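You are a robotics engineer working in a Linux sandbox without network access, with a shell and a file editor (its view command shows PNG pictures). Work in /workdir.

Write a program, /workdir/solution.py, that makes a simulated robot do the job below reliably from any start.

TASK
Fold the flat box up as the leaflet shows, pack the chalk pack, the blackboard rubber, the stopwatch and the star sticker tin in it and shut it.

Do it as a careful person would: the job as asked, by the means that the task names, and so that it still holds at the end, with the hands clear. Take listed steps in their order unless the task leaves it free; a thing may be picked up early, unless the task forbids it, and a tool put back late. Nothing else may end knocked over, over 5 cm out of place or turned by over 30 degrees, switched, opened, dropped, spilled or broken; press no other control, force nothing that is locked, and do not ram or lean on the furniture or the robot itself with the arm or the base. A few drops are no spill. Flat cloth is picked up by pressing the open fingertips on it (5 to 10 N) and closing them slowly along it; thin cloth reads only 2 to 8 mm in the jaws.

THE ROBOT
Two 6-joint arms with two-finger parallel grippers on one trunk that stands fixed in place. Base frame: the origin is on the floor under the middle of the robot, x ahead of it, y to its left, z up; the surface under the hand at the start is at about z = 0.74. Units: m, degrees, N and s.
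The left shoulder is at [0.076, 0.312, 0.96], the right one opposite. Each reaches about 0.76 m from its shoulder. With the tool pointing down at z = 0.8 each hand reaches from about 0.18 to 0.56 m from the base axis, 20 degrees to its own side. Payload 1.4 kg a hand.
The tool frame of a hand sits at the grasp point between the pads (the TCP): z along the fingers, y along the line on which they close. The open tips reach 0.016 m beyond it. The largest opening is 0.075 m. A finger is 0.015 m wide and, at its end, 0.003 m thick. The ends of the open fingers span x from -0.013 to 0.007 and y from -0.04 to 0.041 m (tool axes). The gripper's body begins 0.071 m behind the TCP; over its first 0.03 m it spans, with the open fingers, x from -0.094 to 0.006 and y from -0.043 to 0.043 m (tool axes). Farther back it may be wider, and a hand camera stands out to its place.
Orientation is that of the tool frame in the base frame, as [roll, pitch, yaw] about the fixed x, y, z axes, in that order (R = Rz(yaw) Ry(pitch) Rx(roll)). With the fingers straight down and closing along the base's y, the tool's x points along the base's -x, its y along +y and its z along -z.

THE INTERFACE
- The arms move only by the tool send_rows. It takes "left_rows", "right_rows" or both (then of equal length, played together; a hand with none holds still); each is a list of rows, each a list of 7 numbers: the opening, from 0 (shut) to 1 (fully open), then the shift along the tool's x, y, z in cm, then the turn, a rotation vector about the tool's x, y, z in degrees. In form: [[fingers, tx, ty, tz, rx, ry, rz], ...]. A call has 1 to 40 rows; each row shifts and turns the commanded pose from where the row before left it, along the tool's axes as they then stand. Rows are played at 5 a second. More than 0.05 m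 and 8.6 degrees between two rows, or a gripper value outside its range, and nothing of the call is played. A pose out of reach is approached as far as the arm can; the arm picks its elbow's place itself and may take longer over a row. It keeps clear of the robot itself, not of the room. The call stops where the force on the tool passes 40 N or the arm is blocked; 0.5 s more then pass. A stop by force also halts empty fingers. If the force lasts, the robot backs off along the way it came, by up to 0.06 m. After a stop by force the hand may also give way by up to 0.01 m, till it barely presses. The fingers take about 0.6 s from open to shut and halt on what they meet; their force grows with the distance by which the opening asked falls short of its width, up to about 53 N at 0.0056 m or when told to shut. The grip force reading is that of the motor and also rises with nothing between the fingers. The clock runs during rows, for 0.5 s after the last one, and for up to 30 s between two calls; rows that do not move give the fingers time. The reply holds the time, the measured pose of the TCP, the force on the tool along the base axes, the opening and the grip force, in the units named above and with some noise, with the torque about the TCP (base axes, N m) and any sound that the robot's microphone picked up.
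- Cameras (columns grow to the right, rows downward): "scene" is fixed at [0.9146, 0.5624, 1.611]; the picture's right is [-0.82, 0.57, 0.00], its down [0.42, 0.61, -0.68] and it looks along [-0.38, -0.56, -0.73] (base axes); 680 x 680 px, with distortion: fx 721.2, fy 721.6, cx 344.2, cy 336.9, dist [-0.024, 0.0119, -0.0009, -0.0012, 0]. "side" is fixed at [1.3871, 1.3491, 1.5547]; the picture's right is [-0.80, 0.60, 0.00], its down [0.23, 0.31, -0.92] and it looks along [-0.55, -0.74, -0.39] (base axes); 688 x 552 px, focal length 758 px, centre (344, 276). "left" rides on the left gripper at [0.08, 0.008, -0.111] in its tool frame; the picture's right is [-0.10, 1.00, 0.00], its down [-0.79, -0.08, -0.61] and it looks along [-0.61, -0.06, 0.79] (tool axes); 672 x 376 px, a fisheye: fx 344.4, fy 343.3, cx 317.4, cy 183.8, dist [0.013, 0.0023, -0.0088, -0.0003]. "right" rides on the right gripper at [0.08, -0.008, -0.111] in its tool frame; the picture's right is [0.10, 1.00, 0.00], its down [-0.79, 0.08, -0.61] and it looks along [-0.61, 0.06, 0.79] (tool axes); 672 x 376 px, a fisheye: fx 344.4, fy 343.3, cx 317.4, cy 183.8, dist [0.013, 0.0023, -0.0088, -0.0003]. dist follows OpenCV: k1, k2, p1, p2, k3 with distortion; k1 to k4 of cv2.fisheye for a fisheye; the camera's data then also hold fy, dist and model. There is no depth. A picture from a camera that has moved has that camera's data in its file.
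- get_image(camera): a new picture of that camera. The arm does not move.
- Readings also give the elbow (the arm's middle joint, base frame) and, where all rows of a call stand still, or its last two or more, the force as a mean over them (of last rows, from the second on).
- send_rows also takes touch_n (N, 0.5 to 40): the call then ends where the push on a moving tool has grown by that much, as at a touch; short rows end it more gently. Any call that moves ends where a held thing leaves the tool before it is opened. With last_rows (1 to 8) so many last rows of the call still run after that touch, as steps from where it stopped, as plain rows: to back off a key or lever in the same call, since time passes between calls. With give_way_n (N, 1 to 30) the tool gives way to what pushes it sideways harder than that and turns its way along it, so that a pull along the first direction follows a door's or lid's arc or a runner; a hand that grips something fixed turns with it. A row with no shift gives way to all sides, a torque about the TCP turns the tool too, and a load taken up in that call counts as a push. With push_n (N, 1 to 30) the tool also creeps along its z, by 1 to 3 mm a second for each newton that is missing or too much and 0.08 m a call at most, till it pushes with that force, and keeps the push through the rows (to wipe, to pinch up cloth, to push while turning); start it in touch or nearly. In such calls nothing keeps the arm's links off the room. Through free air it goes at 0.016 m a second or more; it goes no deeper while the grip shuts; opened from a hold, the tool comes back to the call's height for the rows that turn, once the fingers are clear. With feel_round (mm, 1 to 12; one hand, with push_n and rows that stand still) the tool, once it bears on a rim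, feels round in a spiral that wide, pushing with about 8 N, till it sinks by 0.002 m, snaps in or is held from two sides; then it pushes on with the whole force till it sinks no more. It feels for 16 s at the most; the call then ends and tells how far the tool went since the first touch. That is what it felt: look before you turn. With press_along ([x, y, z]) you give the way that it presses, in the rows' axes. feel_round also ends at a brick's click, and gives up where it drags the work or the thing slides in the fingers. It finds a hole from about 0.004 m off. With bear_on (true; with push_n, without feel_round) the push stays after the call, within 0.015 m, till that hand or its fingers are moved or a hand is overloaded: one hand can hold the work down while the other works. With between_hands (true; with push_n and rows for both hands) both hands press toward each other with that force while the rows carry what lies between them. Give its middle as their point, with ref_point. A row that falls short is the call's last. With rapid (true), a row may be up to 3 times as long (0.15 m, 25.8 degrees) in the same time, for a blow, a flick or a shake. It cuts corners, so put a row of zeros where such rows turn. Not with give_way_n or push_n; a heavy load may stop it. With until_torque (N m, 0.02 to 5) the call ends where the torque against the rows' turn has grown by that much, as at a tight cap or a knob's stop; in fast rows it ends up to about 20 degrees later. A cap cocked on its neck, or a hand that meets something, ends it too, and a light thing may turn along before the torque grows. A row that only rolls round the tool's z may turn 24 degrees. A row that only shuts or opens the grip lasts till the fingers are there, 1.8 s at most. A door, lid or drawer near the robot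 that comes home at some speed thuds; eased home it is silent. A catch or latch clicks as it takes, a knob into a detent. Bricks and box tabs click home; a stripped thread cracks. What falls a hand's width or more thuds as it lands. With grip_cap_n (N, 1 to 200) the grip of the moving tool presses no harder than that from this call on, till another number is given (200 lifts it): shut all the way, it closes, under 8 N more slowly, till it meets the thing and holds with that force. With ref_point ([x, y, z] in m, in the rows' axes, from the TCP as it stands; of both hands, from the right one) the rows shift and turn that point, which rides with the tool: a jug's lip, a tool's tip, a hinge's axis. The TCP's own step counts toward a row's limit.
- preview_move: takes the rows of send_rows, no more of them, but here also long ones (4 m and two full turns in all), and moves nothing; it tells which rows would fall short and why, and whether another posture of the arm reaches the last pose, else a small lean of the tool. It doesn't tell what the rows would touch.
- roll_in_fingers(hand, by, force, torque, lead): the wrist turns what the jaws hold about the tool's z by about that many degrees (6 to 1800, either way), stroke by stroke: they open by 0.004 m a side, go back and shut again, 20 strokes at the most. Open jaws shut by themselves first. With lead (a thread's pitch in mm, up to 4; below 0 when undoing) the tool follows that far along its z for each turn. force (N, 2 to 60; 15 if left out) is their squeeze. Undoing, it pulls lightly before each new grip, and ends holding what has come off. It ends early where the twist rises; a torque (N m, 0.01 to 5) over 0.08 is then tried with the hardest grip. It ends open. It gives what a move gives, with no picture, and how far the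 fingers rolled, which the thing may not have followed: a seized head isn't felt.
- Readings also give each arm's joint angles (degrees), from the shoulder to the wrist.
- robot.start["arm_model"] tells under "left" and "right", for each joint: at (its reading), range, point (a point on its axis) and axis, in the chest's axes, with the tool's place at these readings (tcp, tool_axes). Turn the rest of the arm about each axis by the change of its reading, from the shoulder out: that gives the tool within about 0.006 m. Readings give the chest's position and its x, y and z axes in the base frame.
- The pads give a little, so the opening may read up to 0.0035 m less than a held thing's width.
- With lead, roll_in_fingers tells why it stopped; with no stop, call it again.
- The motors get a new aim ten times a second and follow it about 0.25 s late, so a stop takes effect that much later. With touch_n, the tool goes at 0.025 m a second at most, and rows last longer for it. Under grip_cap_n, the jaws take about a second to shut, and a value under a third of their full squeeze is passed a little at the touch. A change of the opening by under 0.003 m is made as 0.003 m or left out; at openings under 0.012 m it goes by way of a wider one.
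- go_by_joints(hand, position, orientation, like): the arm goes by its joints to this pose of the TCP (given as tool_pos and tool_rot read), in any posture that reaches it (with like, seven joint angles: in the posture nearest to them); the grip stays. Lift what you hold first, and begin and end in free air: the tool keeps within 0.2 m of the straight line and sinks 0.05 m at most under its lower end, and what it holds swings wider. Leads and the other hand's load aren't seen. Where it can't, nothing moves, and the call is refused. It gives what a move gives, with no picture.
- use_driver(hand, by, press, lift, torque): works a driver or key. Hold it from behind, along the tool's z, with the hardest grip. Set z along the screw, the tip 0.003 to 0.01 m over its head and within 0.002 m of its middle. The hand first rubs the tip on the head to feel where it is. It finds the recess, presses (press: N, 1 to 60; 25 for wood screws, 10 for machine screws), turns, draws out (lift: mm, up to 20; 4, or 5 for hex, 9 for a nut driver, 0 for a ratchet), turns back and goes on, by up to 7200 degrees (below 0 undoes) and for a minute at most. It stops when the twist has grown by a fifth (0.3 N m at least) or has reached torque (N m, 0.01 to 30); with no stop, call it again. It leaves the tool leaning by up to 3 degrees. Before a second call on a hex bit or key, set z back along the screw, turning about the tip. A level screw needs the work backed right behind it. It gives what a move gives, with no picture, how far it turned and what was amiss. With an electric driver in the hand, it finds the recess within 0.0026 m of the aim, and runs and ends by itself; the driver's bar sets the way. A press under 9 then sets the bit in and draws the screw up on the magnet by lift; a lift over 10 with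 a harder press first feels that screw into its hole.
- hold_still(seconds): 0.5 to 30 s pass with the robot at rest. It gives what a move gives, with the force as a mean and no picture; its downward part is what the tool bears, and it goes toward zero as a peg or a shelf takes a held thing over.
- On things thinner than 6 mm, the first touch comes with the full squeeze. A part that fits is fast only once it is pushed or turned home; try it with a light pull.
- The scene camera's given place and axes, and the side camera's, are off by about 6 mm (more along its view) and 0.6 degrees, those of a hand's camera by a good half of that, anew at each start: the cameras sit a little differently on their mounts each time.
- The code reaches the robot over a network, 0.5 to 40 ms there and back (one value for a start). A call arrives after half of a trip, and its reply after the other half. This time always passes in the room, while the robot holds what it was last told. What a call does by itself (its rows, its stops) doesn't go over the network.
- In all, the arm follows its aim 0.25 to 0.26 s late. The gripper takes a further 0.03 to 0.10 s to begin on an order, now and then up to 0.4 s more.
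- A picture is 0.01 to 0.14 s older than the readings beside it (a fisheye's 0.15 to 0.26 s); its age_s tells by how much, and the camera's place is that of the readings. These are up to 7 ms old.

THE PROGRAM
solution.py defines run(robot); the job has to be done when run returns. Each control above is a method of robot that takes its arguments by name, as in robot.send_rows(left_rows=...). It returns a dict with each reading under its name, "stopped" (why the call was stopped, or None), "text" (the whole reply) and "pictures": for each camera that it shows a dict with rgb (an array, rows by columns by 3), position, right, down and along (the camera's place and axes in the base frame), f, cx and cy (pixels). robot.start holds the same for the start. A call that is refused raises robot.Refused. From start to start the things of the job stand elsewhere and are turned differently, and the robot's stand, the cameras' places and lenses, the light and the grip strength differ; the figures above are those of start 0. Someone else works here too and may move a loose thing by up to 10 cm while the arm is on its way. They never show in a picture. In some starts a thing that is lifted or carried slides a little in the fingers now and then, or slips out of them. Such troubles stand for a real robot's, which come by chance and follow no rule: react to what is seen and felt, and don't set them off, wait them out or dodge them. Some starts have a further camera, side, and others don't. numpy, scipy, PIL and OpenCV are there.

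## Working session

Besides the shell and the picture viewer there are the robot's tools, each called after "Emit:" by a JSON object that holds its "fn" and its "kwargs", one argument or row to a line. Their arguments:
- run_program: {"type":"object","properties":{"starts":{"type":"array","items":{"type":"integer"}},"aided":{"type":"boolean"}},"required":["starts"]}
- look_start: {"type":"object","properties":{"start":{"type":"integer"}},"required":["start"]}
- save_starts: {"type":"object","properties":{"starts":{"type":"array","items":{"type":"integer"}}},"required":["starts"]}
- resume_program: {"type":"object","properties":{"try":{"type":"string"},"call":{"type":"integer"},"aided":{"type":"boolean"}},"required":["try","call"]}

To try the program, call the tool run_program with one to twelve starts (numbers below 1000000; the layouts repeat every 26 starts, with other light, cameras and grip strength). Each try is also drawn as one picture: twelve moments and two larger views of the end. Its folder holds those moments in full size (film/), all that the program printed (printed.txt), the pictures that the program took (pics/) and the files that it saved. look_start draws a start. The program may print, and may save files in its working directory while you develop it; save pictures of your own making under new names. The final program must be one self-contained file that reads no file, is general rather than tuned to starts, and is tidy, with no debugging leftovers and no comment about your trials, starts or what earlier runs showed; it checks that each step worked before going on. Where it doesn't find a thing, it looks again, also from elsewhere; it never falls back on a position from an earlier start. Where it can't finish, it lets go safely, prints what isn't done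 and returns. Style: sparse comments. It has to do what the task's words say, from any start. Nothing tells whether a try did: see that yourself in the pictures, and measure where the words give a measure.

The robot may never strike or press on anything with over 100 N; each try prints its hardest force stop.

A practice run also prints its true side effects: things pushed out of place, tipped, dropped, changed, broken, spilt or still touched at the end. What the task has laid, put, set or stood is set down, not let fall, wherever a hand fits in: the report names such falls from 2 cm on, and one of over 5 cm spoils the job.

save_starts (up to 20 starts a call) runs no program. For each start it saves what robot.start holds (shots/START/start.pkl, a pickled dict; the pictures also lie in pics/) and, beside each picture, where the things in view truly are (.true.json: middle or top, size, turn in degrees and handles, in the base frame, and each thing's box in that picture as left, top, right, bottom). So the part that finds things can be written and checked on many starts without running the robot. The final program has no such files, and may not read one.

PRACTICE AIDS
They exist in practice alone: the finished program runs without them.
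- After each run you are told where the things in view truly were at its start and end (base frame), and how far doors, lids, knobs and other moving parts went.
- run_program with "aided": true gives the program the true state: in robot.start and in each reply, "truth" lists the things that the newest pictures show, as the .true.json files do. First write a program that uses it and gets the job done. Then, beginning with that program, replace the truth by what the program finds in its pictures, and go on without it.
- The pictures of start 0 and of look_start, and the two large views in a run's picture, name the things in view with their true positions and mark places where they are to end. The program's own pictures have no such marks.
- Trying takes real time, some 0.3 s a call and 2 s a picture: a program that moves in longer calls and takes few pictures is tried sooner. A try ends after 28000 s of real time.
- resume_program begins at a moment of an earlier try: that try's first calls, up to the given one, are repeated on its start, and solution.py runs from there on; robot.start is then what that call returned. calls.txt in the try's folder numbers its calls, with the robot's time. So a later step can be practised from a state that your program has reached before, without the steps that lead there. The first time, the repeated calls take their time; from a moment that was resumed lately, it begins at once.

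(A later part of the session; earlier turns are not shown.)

View /workdir/v/a.png

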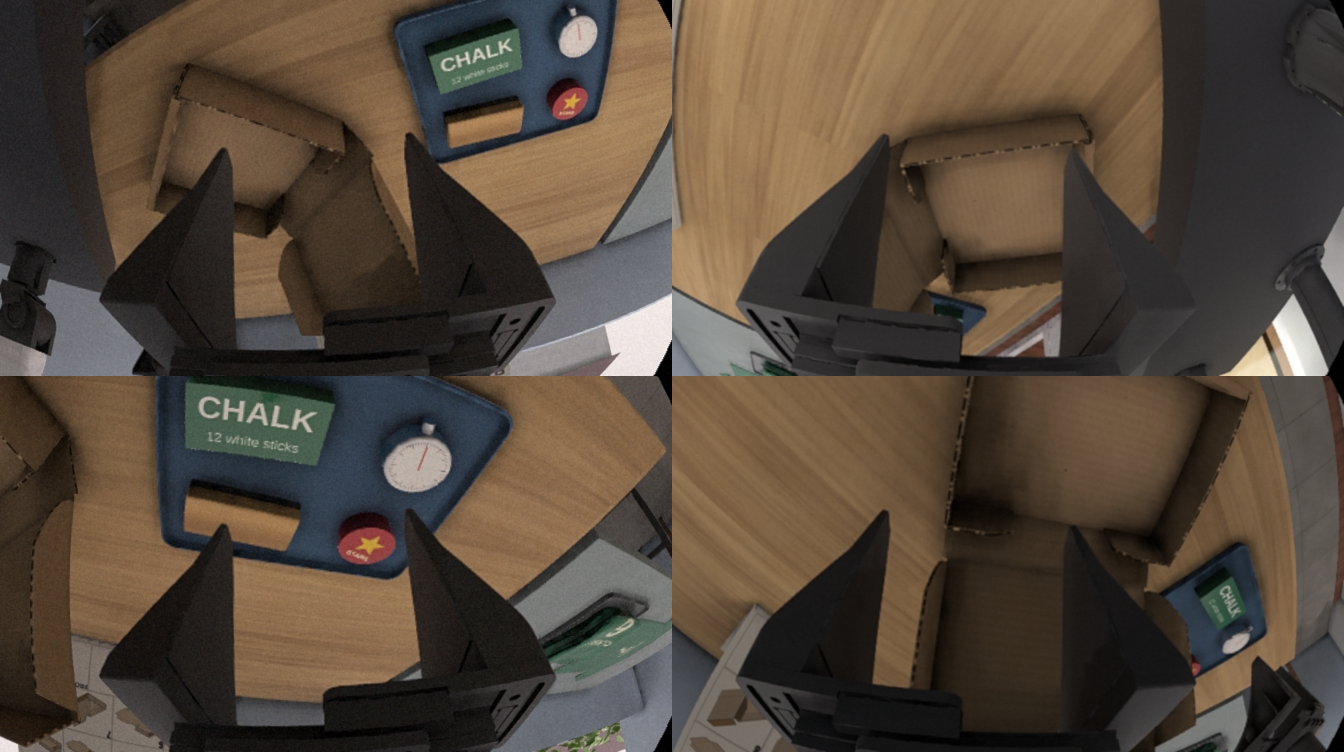

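```bash
cd /workdir && ls && wc -l core.py plan.py devbot.py steps.py && cat core.py
```

```text
a1.py
a2.py
a3.py
cal0.py
cal14.pkl
core.py
dev.py
devbot.py
e1.py
e10.py
e11.py
e12.py
e13.py
e2.py
e3.py
e4.py
e5.py
e6.py
e7.py
e8.py
e9.py
fit0.py
fit1.py
fit14.pkl
fitcol.py
kin0.py
lay.py
lib0.py
lib1.py
mock.py
pics
plan.py
runs
scan1.py
scan2.py
scan3.py
scan4.py
scan5.py
scan6.py
sheet.py
shots
show.py
solution.py
start0
steps.py
tl.py
v
  256 core.py
  191 plan.py
   57 devbot.py
  530 steps.py
 1034 total
import heapq

import numpy as np
import cv2
from scipy import ndimage
from scipy.optimize import least_squares
from scipy.spatial.transform import Rotation

X, Y, Z = np.eye(3)
MM = 0.001


def turn(axis, degrees):
    return spin(np.asarray(axis, float) * np.radians(degrees))


def spin(v):
    return cv2.Rodrigues(np.asarray(v, float))[0]


def unspin(R):
    return Rotation.from_matrix(R).as_rotvec()


def unit(v):
    return v / np.linalg.norm(v, axis=-1, keepdims=True)


def heading(degrees):
    return np.array([np.cos(np.radians(degrees)), np.sin(np.radians(degrees)), 0])


def wrap(degrees, period=360):
    return (degrees + period / 2) % period - period / 2


def attitude(camera, lean=0, toward=0):
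    """Fingers down, camera side at one azimuth, then the wrist leaning toward another."""
    upright = np.column_stack([heading(camera), heading(camera - 90), -Z])
    return turn(heading(toward + 90), lean) @ upright


# ---------------------------------------------------------------- arm model

LOW = np.radians([-148, -88, 2, -88, 2, -118])
HIGH = np.radians([173, 118, 175, 88, 178, 118])
UPPER, FORE, CRANK = 0.264, np.hypot(0.245, 0.06), np.arctan2(0.06, 0.245)
WRIST = np.array([0.044, 0, 0.1663])
STIFFNESS = np.array([80, 80, 80, 20, 12, 12.0])
BACKLASH = np.radians([0.2, 0.7, 0.5, 0.3, 0.35, 0.35])
TIP = np.array([0, 0, 0.0145])
SPAN = 0.075


def forward(side, q):
    """TCP, tool axes, and a point on and the axis of each joint; side is 1 for the left arm."""
    q = np.moveaxis(q, -1, 0)[..., None]
    out = X * np.cos(q[0]) - side * Y * np.sin(q[0])
    across = Y * np.cos(q[0]) + side * X * np.sin(q[0])

    def link(pitch):
        return out * np.cos(pitch) - Z * np.sin(pitch)

    base = 0 * out + [0.06, 0.3 * side, 0.96]
    shoulder = base + 0.02 * out
    elbow = shoulder + UPPER * link(q[1] - np.pi / 2)
    knuckle = elbow + FORE * link(q[1] + q[2] - np.pi / 2 - CRANK)
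    pitch = q[1] + q[2] + q[3] - np.pi / 2
    ahead, under = link(pitch), link(pitch + np.pi / 2)
    wrist = knuckle + 0.074 * ahead
    z = ahead * np.sin(q[4]) - side * across * np.cos(q[4])
    y = across * np.sin(q[4]) + side * ahead * np.cos(q[4])
    c, s = np.cos(q[5]), -side * np.sin(q[5])
    R = np.stack([c * under + s * y, c * y - s * under, z], -1)
    points = np.stack([base, shoulder, elbow, knuckle, wrist, wrist], -2)
    axes = np.stack([0 * out - side * Z, across, across, across, -side * under, -side * z], -2)
    return wrist + R @ WRIST, R, points, axes


def inverse(side, p, R):
    """Joint angles and the margin in degrees to the nearest limit, for any stack of poses."""
    d = p - R @ WRIST - [0.06, 0.3 * side, 0.96]
    azimuth = np.arctan2(d[..., 1], d[..., 0])
    out = np.stack([np.cos(azimuth), np.sin(azimuth), 0 * azimuth], -1)
    across = np.stack([-out[..., 1], out[..., 0], 0 * azimuth], -1)
    x, z = R[..., 0], R[..., 2]
    pitch = np.arctan2(-z[..., 2], (z * out).sum(-1))
    r = np.hypot(d[..., 0], d[..., 1]) - 0.02 - 0.074 * np.cos(pitch)
    h = d[..., 2] + 0.074 * np.sin(pitch)
    cosine = (r * r + h * h - UPPER ** 2 - FORE ** 2) / (2 * UPPER * FORE)
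    bend = np.arccos(np.clip(cosine, -1, 1))
    lift = np.arctan2(r, h) - np.arctan2(FORE * np.sin(bend), UPPER + FORE * np.cos(bend))
    under = -out * np.sin(pitch)[..., None] - Z * np.cos(pitch)[..., None]
    roll = np.arctan2((np.cross(z, under) * x).sum(-1), (under * x).sum(-1))
    q = np.stack([-side * azimuth, lift, bend + CRANK, pitch + np.pi / 2 - lift - bend - CRANK,
                  np.arccos(np.clip(-side * (z * across).sum(-1), -1, 1)), -side * roll], -1)
    margin = np.degrees(np.minimum(q - LOW, HIGH - q).min(-1))
    stretch = np.where(cosine < 1, np.degrees(bend) - 20, -20 - 200 * (cosine - 1))
    return q, np.minimum(margin, stretch)


def push_torques(side, q, point, force):
    _, _, points, axes = forward(side, q)
    return (np.cross(point[..., None, :] - points, force[..., None, :]) * axes).sum(-1)


def weight_torques(side, q):
    p, R, points, axes = forward(side, q)
    centres = np.concatenate([(points[..., 1:5, :] + points[..., 2:, :]) / 2, (p + R @ [-0.04, 0, -0.09])[..., None, :]], -2)
    levers = (np.cross(centres[..., None, :, :] - points[..., None, :], -Z) * axes[..., None, :]).sum(-1)
    return np.triu(levers, -1) @ (9.81 * np.array([1.3, 1.0, 0.45, 0.4, 0.8]))


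class Aim:
    """Where the tool's point `at` is to be, with the opening and the force to push with."""

    def __init__(self, p, R, width=0.0, force=(0, 0, 0), at=TIP):
        self.p, self.R, self.width = np.array(p, float), R, width
        self.force, self.at = np.array(force, float), np.array(at, float)

    @property
    def tcp(self):
        return self.p - self.R @ self.at

    def but(self, by=(0, 0, 0), **changes):
        fields = dict(vars(self), **changes)
        return Aim(**dict(fields, p=fields['p'] + np.asarray(by)))

    def toward(self, goal, step, degrees):
        start = self.tcp + self.R @ goal.at
        w = unspin(self.R.T @ goal.R)
        n = int(np.ceil(max(np.linalg.norm(goal.p - start) / step, np.degrees(np.linalg.norm(w)) / degrees,
                            np.linalg.norm(goal.force - self.force) / 6, 0.5)))
        return [Aim(start + (goal.p - start) * t, self.R @ spin(w * t), self.width + (goal.width - self.width) * t,
                    self.force + (goal.force - self.force) * t, goal.at) for t in np.arange(1, n + 1) / n]


class Arm:
    def __init__(self, bot, name):
        self.bot, self.name = bot, name
        self.side = 1 if name == 'left' else -1
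        self.errors = np.zeros(18)
        self.adopt(self.width)

    def read(self, key):
        return np.array(self.bot.reply[f'{self.name}_{key}'])

    @property
    def width(self):
        return float(self.read('grip_width'))

    def read_pose(self):
        return self.read('tool_pos'), Rotation.from_euler('xyz', self.read('tool_rot'), degrees=True).as_matrix()

    def joints(self):
        return inverse(self.side, *self.read_pose())[0]

    def offsets(self, q):
        return self.errors[:6] + self.errors[12:] * weight_torques(self.side, q)

    def pose(self):
        q = self.joints()
        return forward(self.side, q + self.offsets(q))[:2]

    def tip(self, at=TIP):
        p, R = self.pose()
        return p + R @ at

    def adopt(self, width):
        """Take the measured pose as the commanded one, as the robot does after a stop."""
        self.q, self.slack, self.bias = self.joints(), np.zeros(6), np.zeros(6)
        self.command = self.read_pose()
        self.aim = Aim(self.tip(), self.pose()[1], width)

    def motor_joints(self, q):
        return q - self.offsets(q - self.errors[:6])

    def command_for(self, aim):
        true = inverse(self.side, aim.tcp, aim.R)[0]
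        q = self.motor_joints(true)
        self.slack = np.clip(self.slack + (q - self.q) / np.radians(0.25), -1, 1)
        self.q, self.aim = q, aim
        torques = push_torques(self.side, true, aim.p, aim.force)
        return forward(self.side, q + self.slack * BACKLASH + self.bias + torques / STIFFNESS)[:2]

    def trace(self, aims, step, degrees):
        path = [self.aim]
        for aim in aims:
            path += path[-1].toward(aim, step, degrees)
        return path[1:]

    def move(self, *aims, **options):
        return self.bot.move({self: aims}, **options)

    def follow(self, *aims, stride=2, most=8, **options):
        """Move in short calls, leaning against whatever holds the soft joints back, by up to `most` N."""
        cap = most * np.array([0.5, 0.5, 0.4, 0.25, 0.18, 0.06]) / STIFFNESS
        for i in range(0, len(aims), stride):
            if not self.move(*aims[i:i + stride], **options):
                return False
            self.bias = np.clip(self.bias + 0.7 * (self.q - self.joints()), -cap, cap)
        return True

    def relax(self):
        self.bias = np.zeros(6)

    def jump(self, aim):
        q = self.motor_joints(inverse(self.side, aim.tcp, aim.R)[0])
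        p, R = forward(self.side, q)[:2]
        self.bot.call('go_by_joints', hand=self.name, position=p.tolist(),
                      orientation=Rotation.from_matrix(R).as_euler('xyz', degrees=True).tolist(),
                      like=np.insert(np.degrees(q), 2, 0).tolist())
        self.q, self.slack, self.command = q, np.zeros(6), (p, R)
        self.aim = aim.but(width=self.aim.width, force=np.zeros(3))


class Bot:
    def __init__(self, robot):
        self.robot, self.reply = robot, robot.start
        self.left, self.right = Arm(self, 'left'), Arm(self, 'right')

    def call(self, control, **arguments):
        reply = getattr(self.robot, control)(**arguments)
        if 'left_tool_pos' in reply:
            self.reply = reply
        return reply

    def wait(self, seconds):
        while seconds >= 0.5:
            self.call('hold_still', seconds=float(min(seconds, 30)))
            seconds -= 30

    def rows(self, paths):
        rows = {arm: [] for arm in paths}
        for i in range(max(map(len, paths.values()))):
            goals = {arm: arm.command_for(path[min(i, len(path) - 1)]) for arm, path in paths.items()}
            steps = {arm: (p - arm.command[0], unspin(arm.command[1].T @ R)) for arm, (p, R) in goals.items()}
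            n = int(np.ceil(max(max(np.linalg.norm(d) / 0.048, np.linalg.norm(w) / 0.145, 1) for d, w in steps.values())))
            for arm, (d, w) in steps.items():
                for _ in range(n):
                    p, R = arm.command
                    grip = float(np.clip(arm.aim.width / SPAN, 0, 1))
                    rows[arm].append([grip, *(100 * R.T @ d / n).tolist(), *np.degrees(w / n).tolist()])
                    arm.command = p + d / n, R @ spin(w / n)
        return rows

    def move(self, aims, step=0.02, degrees=6, **options):
        rows = self.rows({arm: arm.trace(path, step, degrees) for arm, path in aims.items()})
        for i in range(0, max(map(len, rows.values())), 40):
            part = {f'{arm.name}_rows': r[i:i + 40] for arm, r in rows.items()}
            self.check(part)
            if self.call('send_rows', **part, **options)['stopped']:
                for arm in rows:
                    arm.adopt(arm.aim.width)
                return False
        return True
```

```bash
cd /workdir && cat plan.py devbot.py
```

```text
# ---------------------------------------------------------------- the box

TABLE = 0.74


def _panels():
    panels = {
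        'base': (None, None, 0, (-101.5, 101.5, -86.5, 86.5)),
        'front': ('base', -Y, 86.5, (-101.5, 101.5, -135.6, -86.5)),
        'top': ('front', -Y, 135.6, (-98.5, 98.5, -142.4, -135.6)),
        'inner': ('top', -Y, 142.4, (-98.5, 98.5, -190.5, -142.4)),
        'back': ('base', Y, 86.5, (-101.5, 101.5, 86.5, 136.1)),
        'lid': ('back', Y, 136.1, (-97.5, 97.5, 136.1, 298.5)),
        'tuck': ('lid', Y, 298.5, (-92, 92, 298.5, 338.5)),
    }
    for s, side in ((-1, 'left'), (1, 'right')):
        def span(a, b):
            return tuple(sorted((s * a, s * b)))
        panels[f'{side} side'] = ('base', s * X, 101.5, span(101.5, 150.8) + (-83.2, 83.2))
        panels[f'{side} front ear'] = (f'{side} side', -Y, 83.2, span(104.5, 150) + (-142, -83.2))
        panels[f'{side} back ear'] = (f'{side} side', Y, 83.2, span(104.5, 150) + (83.2, 138))
        panels[f'{side} wing'] = ('lid', s * X, 97.5, span(97.5, 137.8) + (150, 285))
    return panels


PANELS = _panels()  # parent, way out from the crease, the crease's distance, extent in the flat blank (mm)
MID = 1.4


class Box:
    """The blank's pose and its folds. Points are given in mm as they lie in the flat blank."""

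    def __init__(self, origin, yaw, angles=None):
        self.origin, self.yaw = np.array(origin, float), yaw
        self.angles = dict(angles or dict.fromkeys(PANELS, 0.0))
        self.R = turn(Z, yaw)
        self.frames = {'base': (self.R, self.origin)}

    def folded(self, angles):
        return Box(self.origin, self.yaw, {**self.angles, **angles})

    def frame(self, name):
        if name not in self.frames:
            parent, out, distance, _ = PANELS[name]
            R, t = self.frame(parent)
            crease = (out * distance + MID * Z) * MM
            fold = turn(np.cross(out, Z), self.angles[name])
            self.frames[name] = R @ fold, t + R @ (crease - fold @ crease)
        return self.frames[name]

    def point(self, p, name='base'):
        R, t = self.frame(name)
        return t + np.asarray(p, float) @ R.T * MM

    def local(self, p, name='base'):
        R, t = self.frame(name)
        return (p - t) @ R / MM

    def aim(self, p, R, width=0, force=(0, 0, 0), name='base', at=TIP):
        axes = self.frame(name)[0]
        return Aim(self.point(p, name), axes @ R, width * MM, axes @ np.asarray(force, float), at)

    def distance(self, points, skip=()):
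        nearest = np.full(points.shape[:-1], 1e3)
        for name, (_, _, _, (x0, x1, y0, y1)) in PANELS.items():
            if name not in skip and self.frame(name)[0][2, 2] < 0.99:
                p = self.local(points, name)
                nearest = np.minimum(nearest, np.linalg.norm(p - np.clip(p, [x0, y0, 0], [x1, y1, 3]), axis=-1))
        return nearest * MM


# ---------------------------------------------------------------- room to move

FINGER_BALLS = np.array([[0, 2, 9, 5], [-14, 3, -3, 5], [0, 3, -5, 6], [-27, 5, -16, 7], [-6, 6, -20, 11], [-43, 8, -30, 10],
                         [-12, 12, -40, 14], [-38, 12, -46, 14], [-60, 11, -45, 12], [-76, 11, -58, 16]]) * MM
HAND_BALLS = np.array([[-72, 22, -78, 25], [-72, -22, -78, 25], [-18, 22, -78, 25], [-18, -22, -78, 25],
                       [-44, 0, -120, 33], [85, 0, -122, 22], [40, 0, -115, 14], [-44, 0, -166, 37]]) * MM
RADII = np.r_[FINGER_BALLS[:, 3], FINGER_BALLS[:, 3], HAND_BALLS[:, 3], 0.035, 0.03, 0.045, 0.03, 0.034, 0.038, 0.045]
FINGERS = slice(0, 20)
BEHIND_FINGERS = slice(20, None)
HAND = slice(0, 30)


def arm_balls(side, q, width):
    p, R, joints, axes = forward(side, q)
    finger = FINGER_BALLS[:, :3] + width[..., None, None] / 2 * Y
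    hand = np.concatenate([finger, finger * [1, -1, 1], HAND_BALLS[:, :3] + 0 * p[..., None, :]], -2)
    elbow, knuckle, wrist = (joints[..., [j], :] for j in (2, 3, 4))
    motor = side * axes[..., [4], :]
    links = [wrist + 0.069 * motor, (wrist + knuckle) / 2 + 0.062 * motor]
    links += [knuckle + (elbow - knuckle) * t for t in (0, 0.25, 0.5, 0.75, 1)]
    return np.concatenate([p[..., None, :] + hand @ np.swapaxes(R, -1, -2), *links], -2)


class Sweep:
    """An arm at many aims, as balls. The robot guards itself by the commanded pose, so that one is kept too."""

    def __init__(self, arm, aims):
        p, tcp, R, width, force = (np.array([getattr(aim, name) for aim in aims])
                                   for name in ('p', 'tcp', 'R', 'width', 'force'))
        q, margin = inverse(arm.side, tcp, R)
        commanded = arm.motor_joints(q) + push_torques(arm.side, q, p, force) / STIFFNESS
        self.balls, self.commanded = arm_balls(arm.side, q, width), arm_balls(arm.side, commanded, width)
        x, y, z = np.moveaxis(self.commanded[:, HAND], -1, 0)
        beam = np.hypot(np.maximum(x - 0.164, 0), np.maximum(z - 0.852, 0))
        post = np.hypot(np.maximum(np.hypot(x - 0.06, np.abs(y) - 0.3) - 0.052, 0), np.maximum(z - 0.99, 0))
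        body = (np.minimum(beam, post) - RADII[HAND]).min(-1) - 0.005
        table = (self.balls[..., 2] - RADII)[:, BEHIND_FINGERS].min(-1) - TABLE
        limits = np.degrees(np.minimum(commanded - LOW, HIGH - commanded).min(-1))
        joints = np.min([margin + 8, limits, 152 - np.degrees(commanded[:, 2])], 0) * 0.002
        self.room = np.min([body, table, joints], 0)

    def gap_to(self, other):
        ours, theirs = self.commanded, other.commanded.reshape(-1, 3)
        squares = (ours ** 2).sum(-1)[..., None] + (theirs ** 2).sum(-1) - 2 * ours @ theirs.T
        return ((np.sqrt(np.maximum(squares, 0)) - np.tile(RADII, len(other.room))).min(-1) - RADII).min(-1)

    def gap_from(self, obstacle, part=HAND, **options):
        return (obstacle.distance(self.balls[:, part], **options) - RADII[part]).min(-1)


class GiveUp(Exception):
    pass


def joint_line(arm, start, goal):
    q0, q1 = (inverse(arm.side, aim.tcp, aim.R)[0] for aim in (start, goal))
    n = int(np.degrees(np.abs(q1 - q0) * [1.4, 1.4, 1.4, 1, 1, 1]).max() / 7) + 1
    p, R = forward(arm.side, q0 + (q1 - q0) * np.linspace(0, 1, n + 1)[:, None])[:2]
    return [Aim(*pose, goal.width, at=np.zeros(3)) for pose in zip(p, R)]


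def parking(arm):
    base = np.array([0.06, 0.3 * arm.side, 0])
    turns = -arm.side * np.array([-25, 5, 35, 60])
    return [Aim(base + reach * heading(a) + 0.93 * Z, attitude(a + 180, 20, a + 180), arm.aim.width)
            for a, reach in zip(turns, (0.31, 0.31, 0.33, 0.38))]


def shortfall(room, tight_start, tight_end):
    """How far a path comes too near to things, allowing for ends that are meant to be near them."""
    need, ramp = np.full(len(room), 0.015), 0.003 * np.arange(len(room)) - 0.004
    if tight_start:
        need = np.minimum(need, room[0] + ramp)
    if tight_end:
        need = np.minimum(need, room[-1] + ramp[::-1])
    return max(0, (need - room).max())


def travel(bot, goals, obstacles):
    """Take one or both hands to their goals through free air; the other one steps aside if it has to."""
    arms = bot.left, bot.right
    stops = [[arm.aim, goals.get(arm, arm.aim)] + parking(arm) for arm in arms]
    for arm, own in zip(arms, stops):
        own += [aim.but(Z * (0.93 - aim.p[2])) for aim in own[:2] if aim.p[2] < 0.9]
    still = [[Sweep(arm, [aim]) for aim in own] for arm, own in zip(arms, stops)]
    lines = {}

    def cost(k, a, b, other):
        if (k, a, b) not in lines:
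            line = joint_line(arms[k], stops[k][a], stops[k][b])
            sweep = Sweep(arms[k], line)
            room = np.min([sweep.room + 0.015, sweep.balls[:, FINGERS, 2].min(-1) - TABLE - 0.02]
                          + [sweep.gap_from(thing) for thing in obstacles], 0)
            lines[k, a, b] = line, sweep, room
        line, sweep, room = lines[k, a, b]
        gap = sweep.gap_to(still[1 - k][other])
        begins = a == 0 and (other == 0 or other == 1 and arms[1 - k] not in goals)
        ends = b == 1 and (other == 1 or other == 0 and arms[1 - k] not in goals)
        return 4 + len(line) + 1e4 * max(shortfall(room, a < 2, b < 2), shortfall(gap, begins, ends))

    queue, seen = [(0, (0, 0), [])], set()
    while True:
        total, state, legs = heapq.heappop(queue)
        if all(at == 1 or arm not in goals for arm, at in zip(arms, state)):
            break
        if state not in seen:
            seen.add(state)
            for k in (0, 1):
                for b in range(1, len(stops[k])):
                    after = (b, state[1]) if k == 0 else (state[0], b)
                    if after not in seen:
                        heapq.heappush(queue, (total + cost(k, state[k], b, state[1 - k]), after, legs + [(k, state[k], b)]))
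    if total > 220:
        raise GiveUp('no free way for the arms')
    for k, a, b in legs:
        if not arms[k].move(*lines[k, a, b][0][1:], step=0.045, degrees=8):
            raise GiveUp('an arm met something on its way')
        arms[k].aim = stops[k][b].but(force=np.zeros(3))

import pickle
SHORT={'left side':'Ls','right side':'Rs','left front ear':'LF','right front ear':'RF','left back ear':'LB','right back ear':'RB','front wall':'F','wall top':'T','inner wall':'I','back wall':'B','lid':'lid','lid flap':'tuck','left lid wing':'Lw','right lid wing':'Rw'}
NAME={'front wall':'front','wall top':'top','inner wall':'inner','back wall':'back','lid flap':'tuck','left lid wing':'left wing','right lid wing':'right wing'}
I=lambda v:'('+','.join('%d'%round(x) for x in v)+')'
class Dev(Bot):
    def __init__(s,robot,n,base=0,run=None):
        s.n=base;s.states={};s.log=[];s.angles={};s.robot=robot
        s.reply=robot.start if 'left_tool_pos' in robot.start else robot.hold_still(seconds=.5)
        s.note(s.reply)
        s.left,s.right=Arm(s,'left'),Arm(s,'right')
        cal=pickle.load(open(f'/workdir/cal{n}.pkl','rb'))
        for a in(s.left,s.right): a.errors=cal[a.name];a.adopt(a.width if a.width>.004 else 0)
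        s.locate()
        if run and not mock(robot):
            s.states={k:v for k,v in pickle.load(open(f'/workdir/runs/{run}/state.pkl','rb')).items() if k<=base}
            for a,(c,aim,q,sl) in zip((s.left,s.right),s.states[base]): a.command,a.aim,a.q,a.slack=c,Aim(**aim),q,sl
    def keep(s):
        if hasattr(s,'left'): s.states[s.n]=[(a.command,vars(a.aim),a.q,a.slack) for a in(s.left,s.right)]
    def note(s,r):
        s.truth={x['name']:x for x in r.get('truth',[])}
        if 'flat box' in s.truth: s.tbox=s.truth['flat box']
    def call(s,control,**kw):
        r=Bot.call(s,control,**kw);s.n+=control!='preview_move' or PREVIEW_COUNTS
        old=np.array(s.tbox['centre'])
        if r.get('truth'): s.note(r)
        if np.linalg.norm(old-s.tbox['centre'])>.005: print('  box moved',s.n,I(s.inbox(np.array(s.tbox['centre']))),*[I(s.inbox(a.tip())) for a in(s.left,s.right)])
        if r.get('stopped'): print('  stopped',s.n,r['stopped'])
        return r
    def check(s,part):
        t=s.call('preview_move',**part)['text']
        if 'short' in t: raise Exception(('SHORT',s.n,t[t.index('('):][:110],t[:40]))
    def locate(s):
        t=s.truth;s.o=np.array(s.tbox['centre']);s.o[2]=.74;s.yaw=s.tbox['yaw']
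        if 'flat box back wall' in t and 'flat box front wall' in t:
            d=np.array(t['flat box back wall']['pivot'])-t['flat box front wall']['pivot'];s.yaw=np.degrees(np.arctan2(d[1],d[0]))-90
        s.B=turn(Z,s.yaw)
        s.box=Box(s.o,s.yaw,s.box.angles if hasattr(s,'box') else None).folded({NAME.get(k,k):t['flat box '+k]['now'] for k in SHORT if 'flat box '+k in t and not mock(s.robot)})
    def A(s,p,R,w=0,F=(0,0,0),side=0):
        at=TIP if side==0 else TIP+Y*side*w/2000
        return Aim(s.o+s.B@np.array(p,float)/1000,s.B@R,w/1000,s.B@np.array(F,float),at)
    def inbox(s,p): return 1000*s.B.T@(p-s.o)
    def ang(s,k):
        k={v:n for n,v in SHORT.items()}[k];return s.truth.get('flat box '+k,{'now':np.nan})['now']
    def st(s,tag='',*arms):
        s.keep();t=s.truth;out=f"{tag} #{s.n} t{s.reply['time_s']:.0f}"
        if 'flat box' in t: out+=f" box{I(s.inbox(np.array(t['flat box']['centre'])))} {wrap(t['flat box']['yaw']-s.yaw):.0f} t{t['flat box']['tilt']}"
        out+=' '+' '.join(f"{v}={t['flat box '+k]['now']:.0f}" for k,v in SHORT.items() if 'flat box '+k in t and abs(t['flat box '+k]['now'])>1.6)
        for h in arms: out+=f" |{h.name[0]} {I(s.inbox(h.tip(h.aim.at)))} e{I(1000*s.B.T@(h.tip(h.aim.at)-h.aim.p))} F{I(s.B.T@h.read('ft_force'))} w{1000*h.width:.0f}"
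        print(out)
    def pic(s,cam,tag=''):
        p=s.call('get_image',camera=cam)['pictures'][cam]
        s.log.append(dict(n=s.n,cam=cam,pic=p,truth=s.truth,tag=tag,read={k:v for k,v in s.reply.items() if k not in('pictures','truth','text')}))
        return p
    def dump(s): pickle.dump(s.log,open('log.pkl','wb'));pickle.dump(s.states,open('state.pkl','wb'))
PREVIEW_COUNTS=True
def mock(r): return type(r).__name__=='Mock'
```

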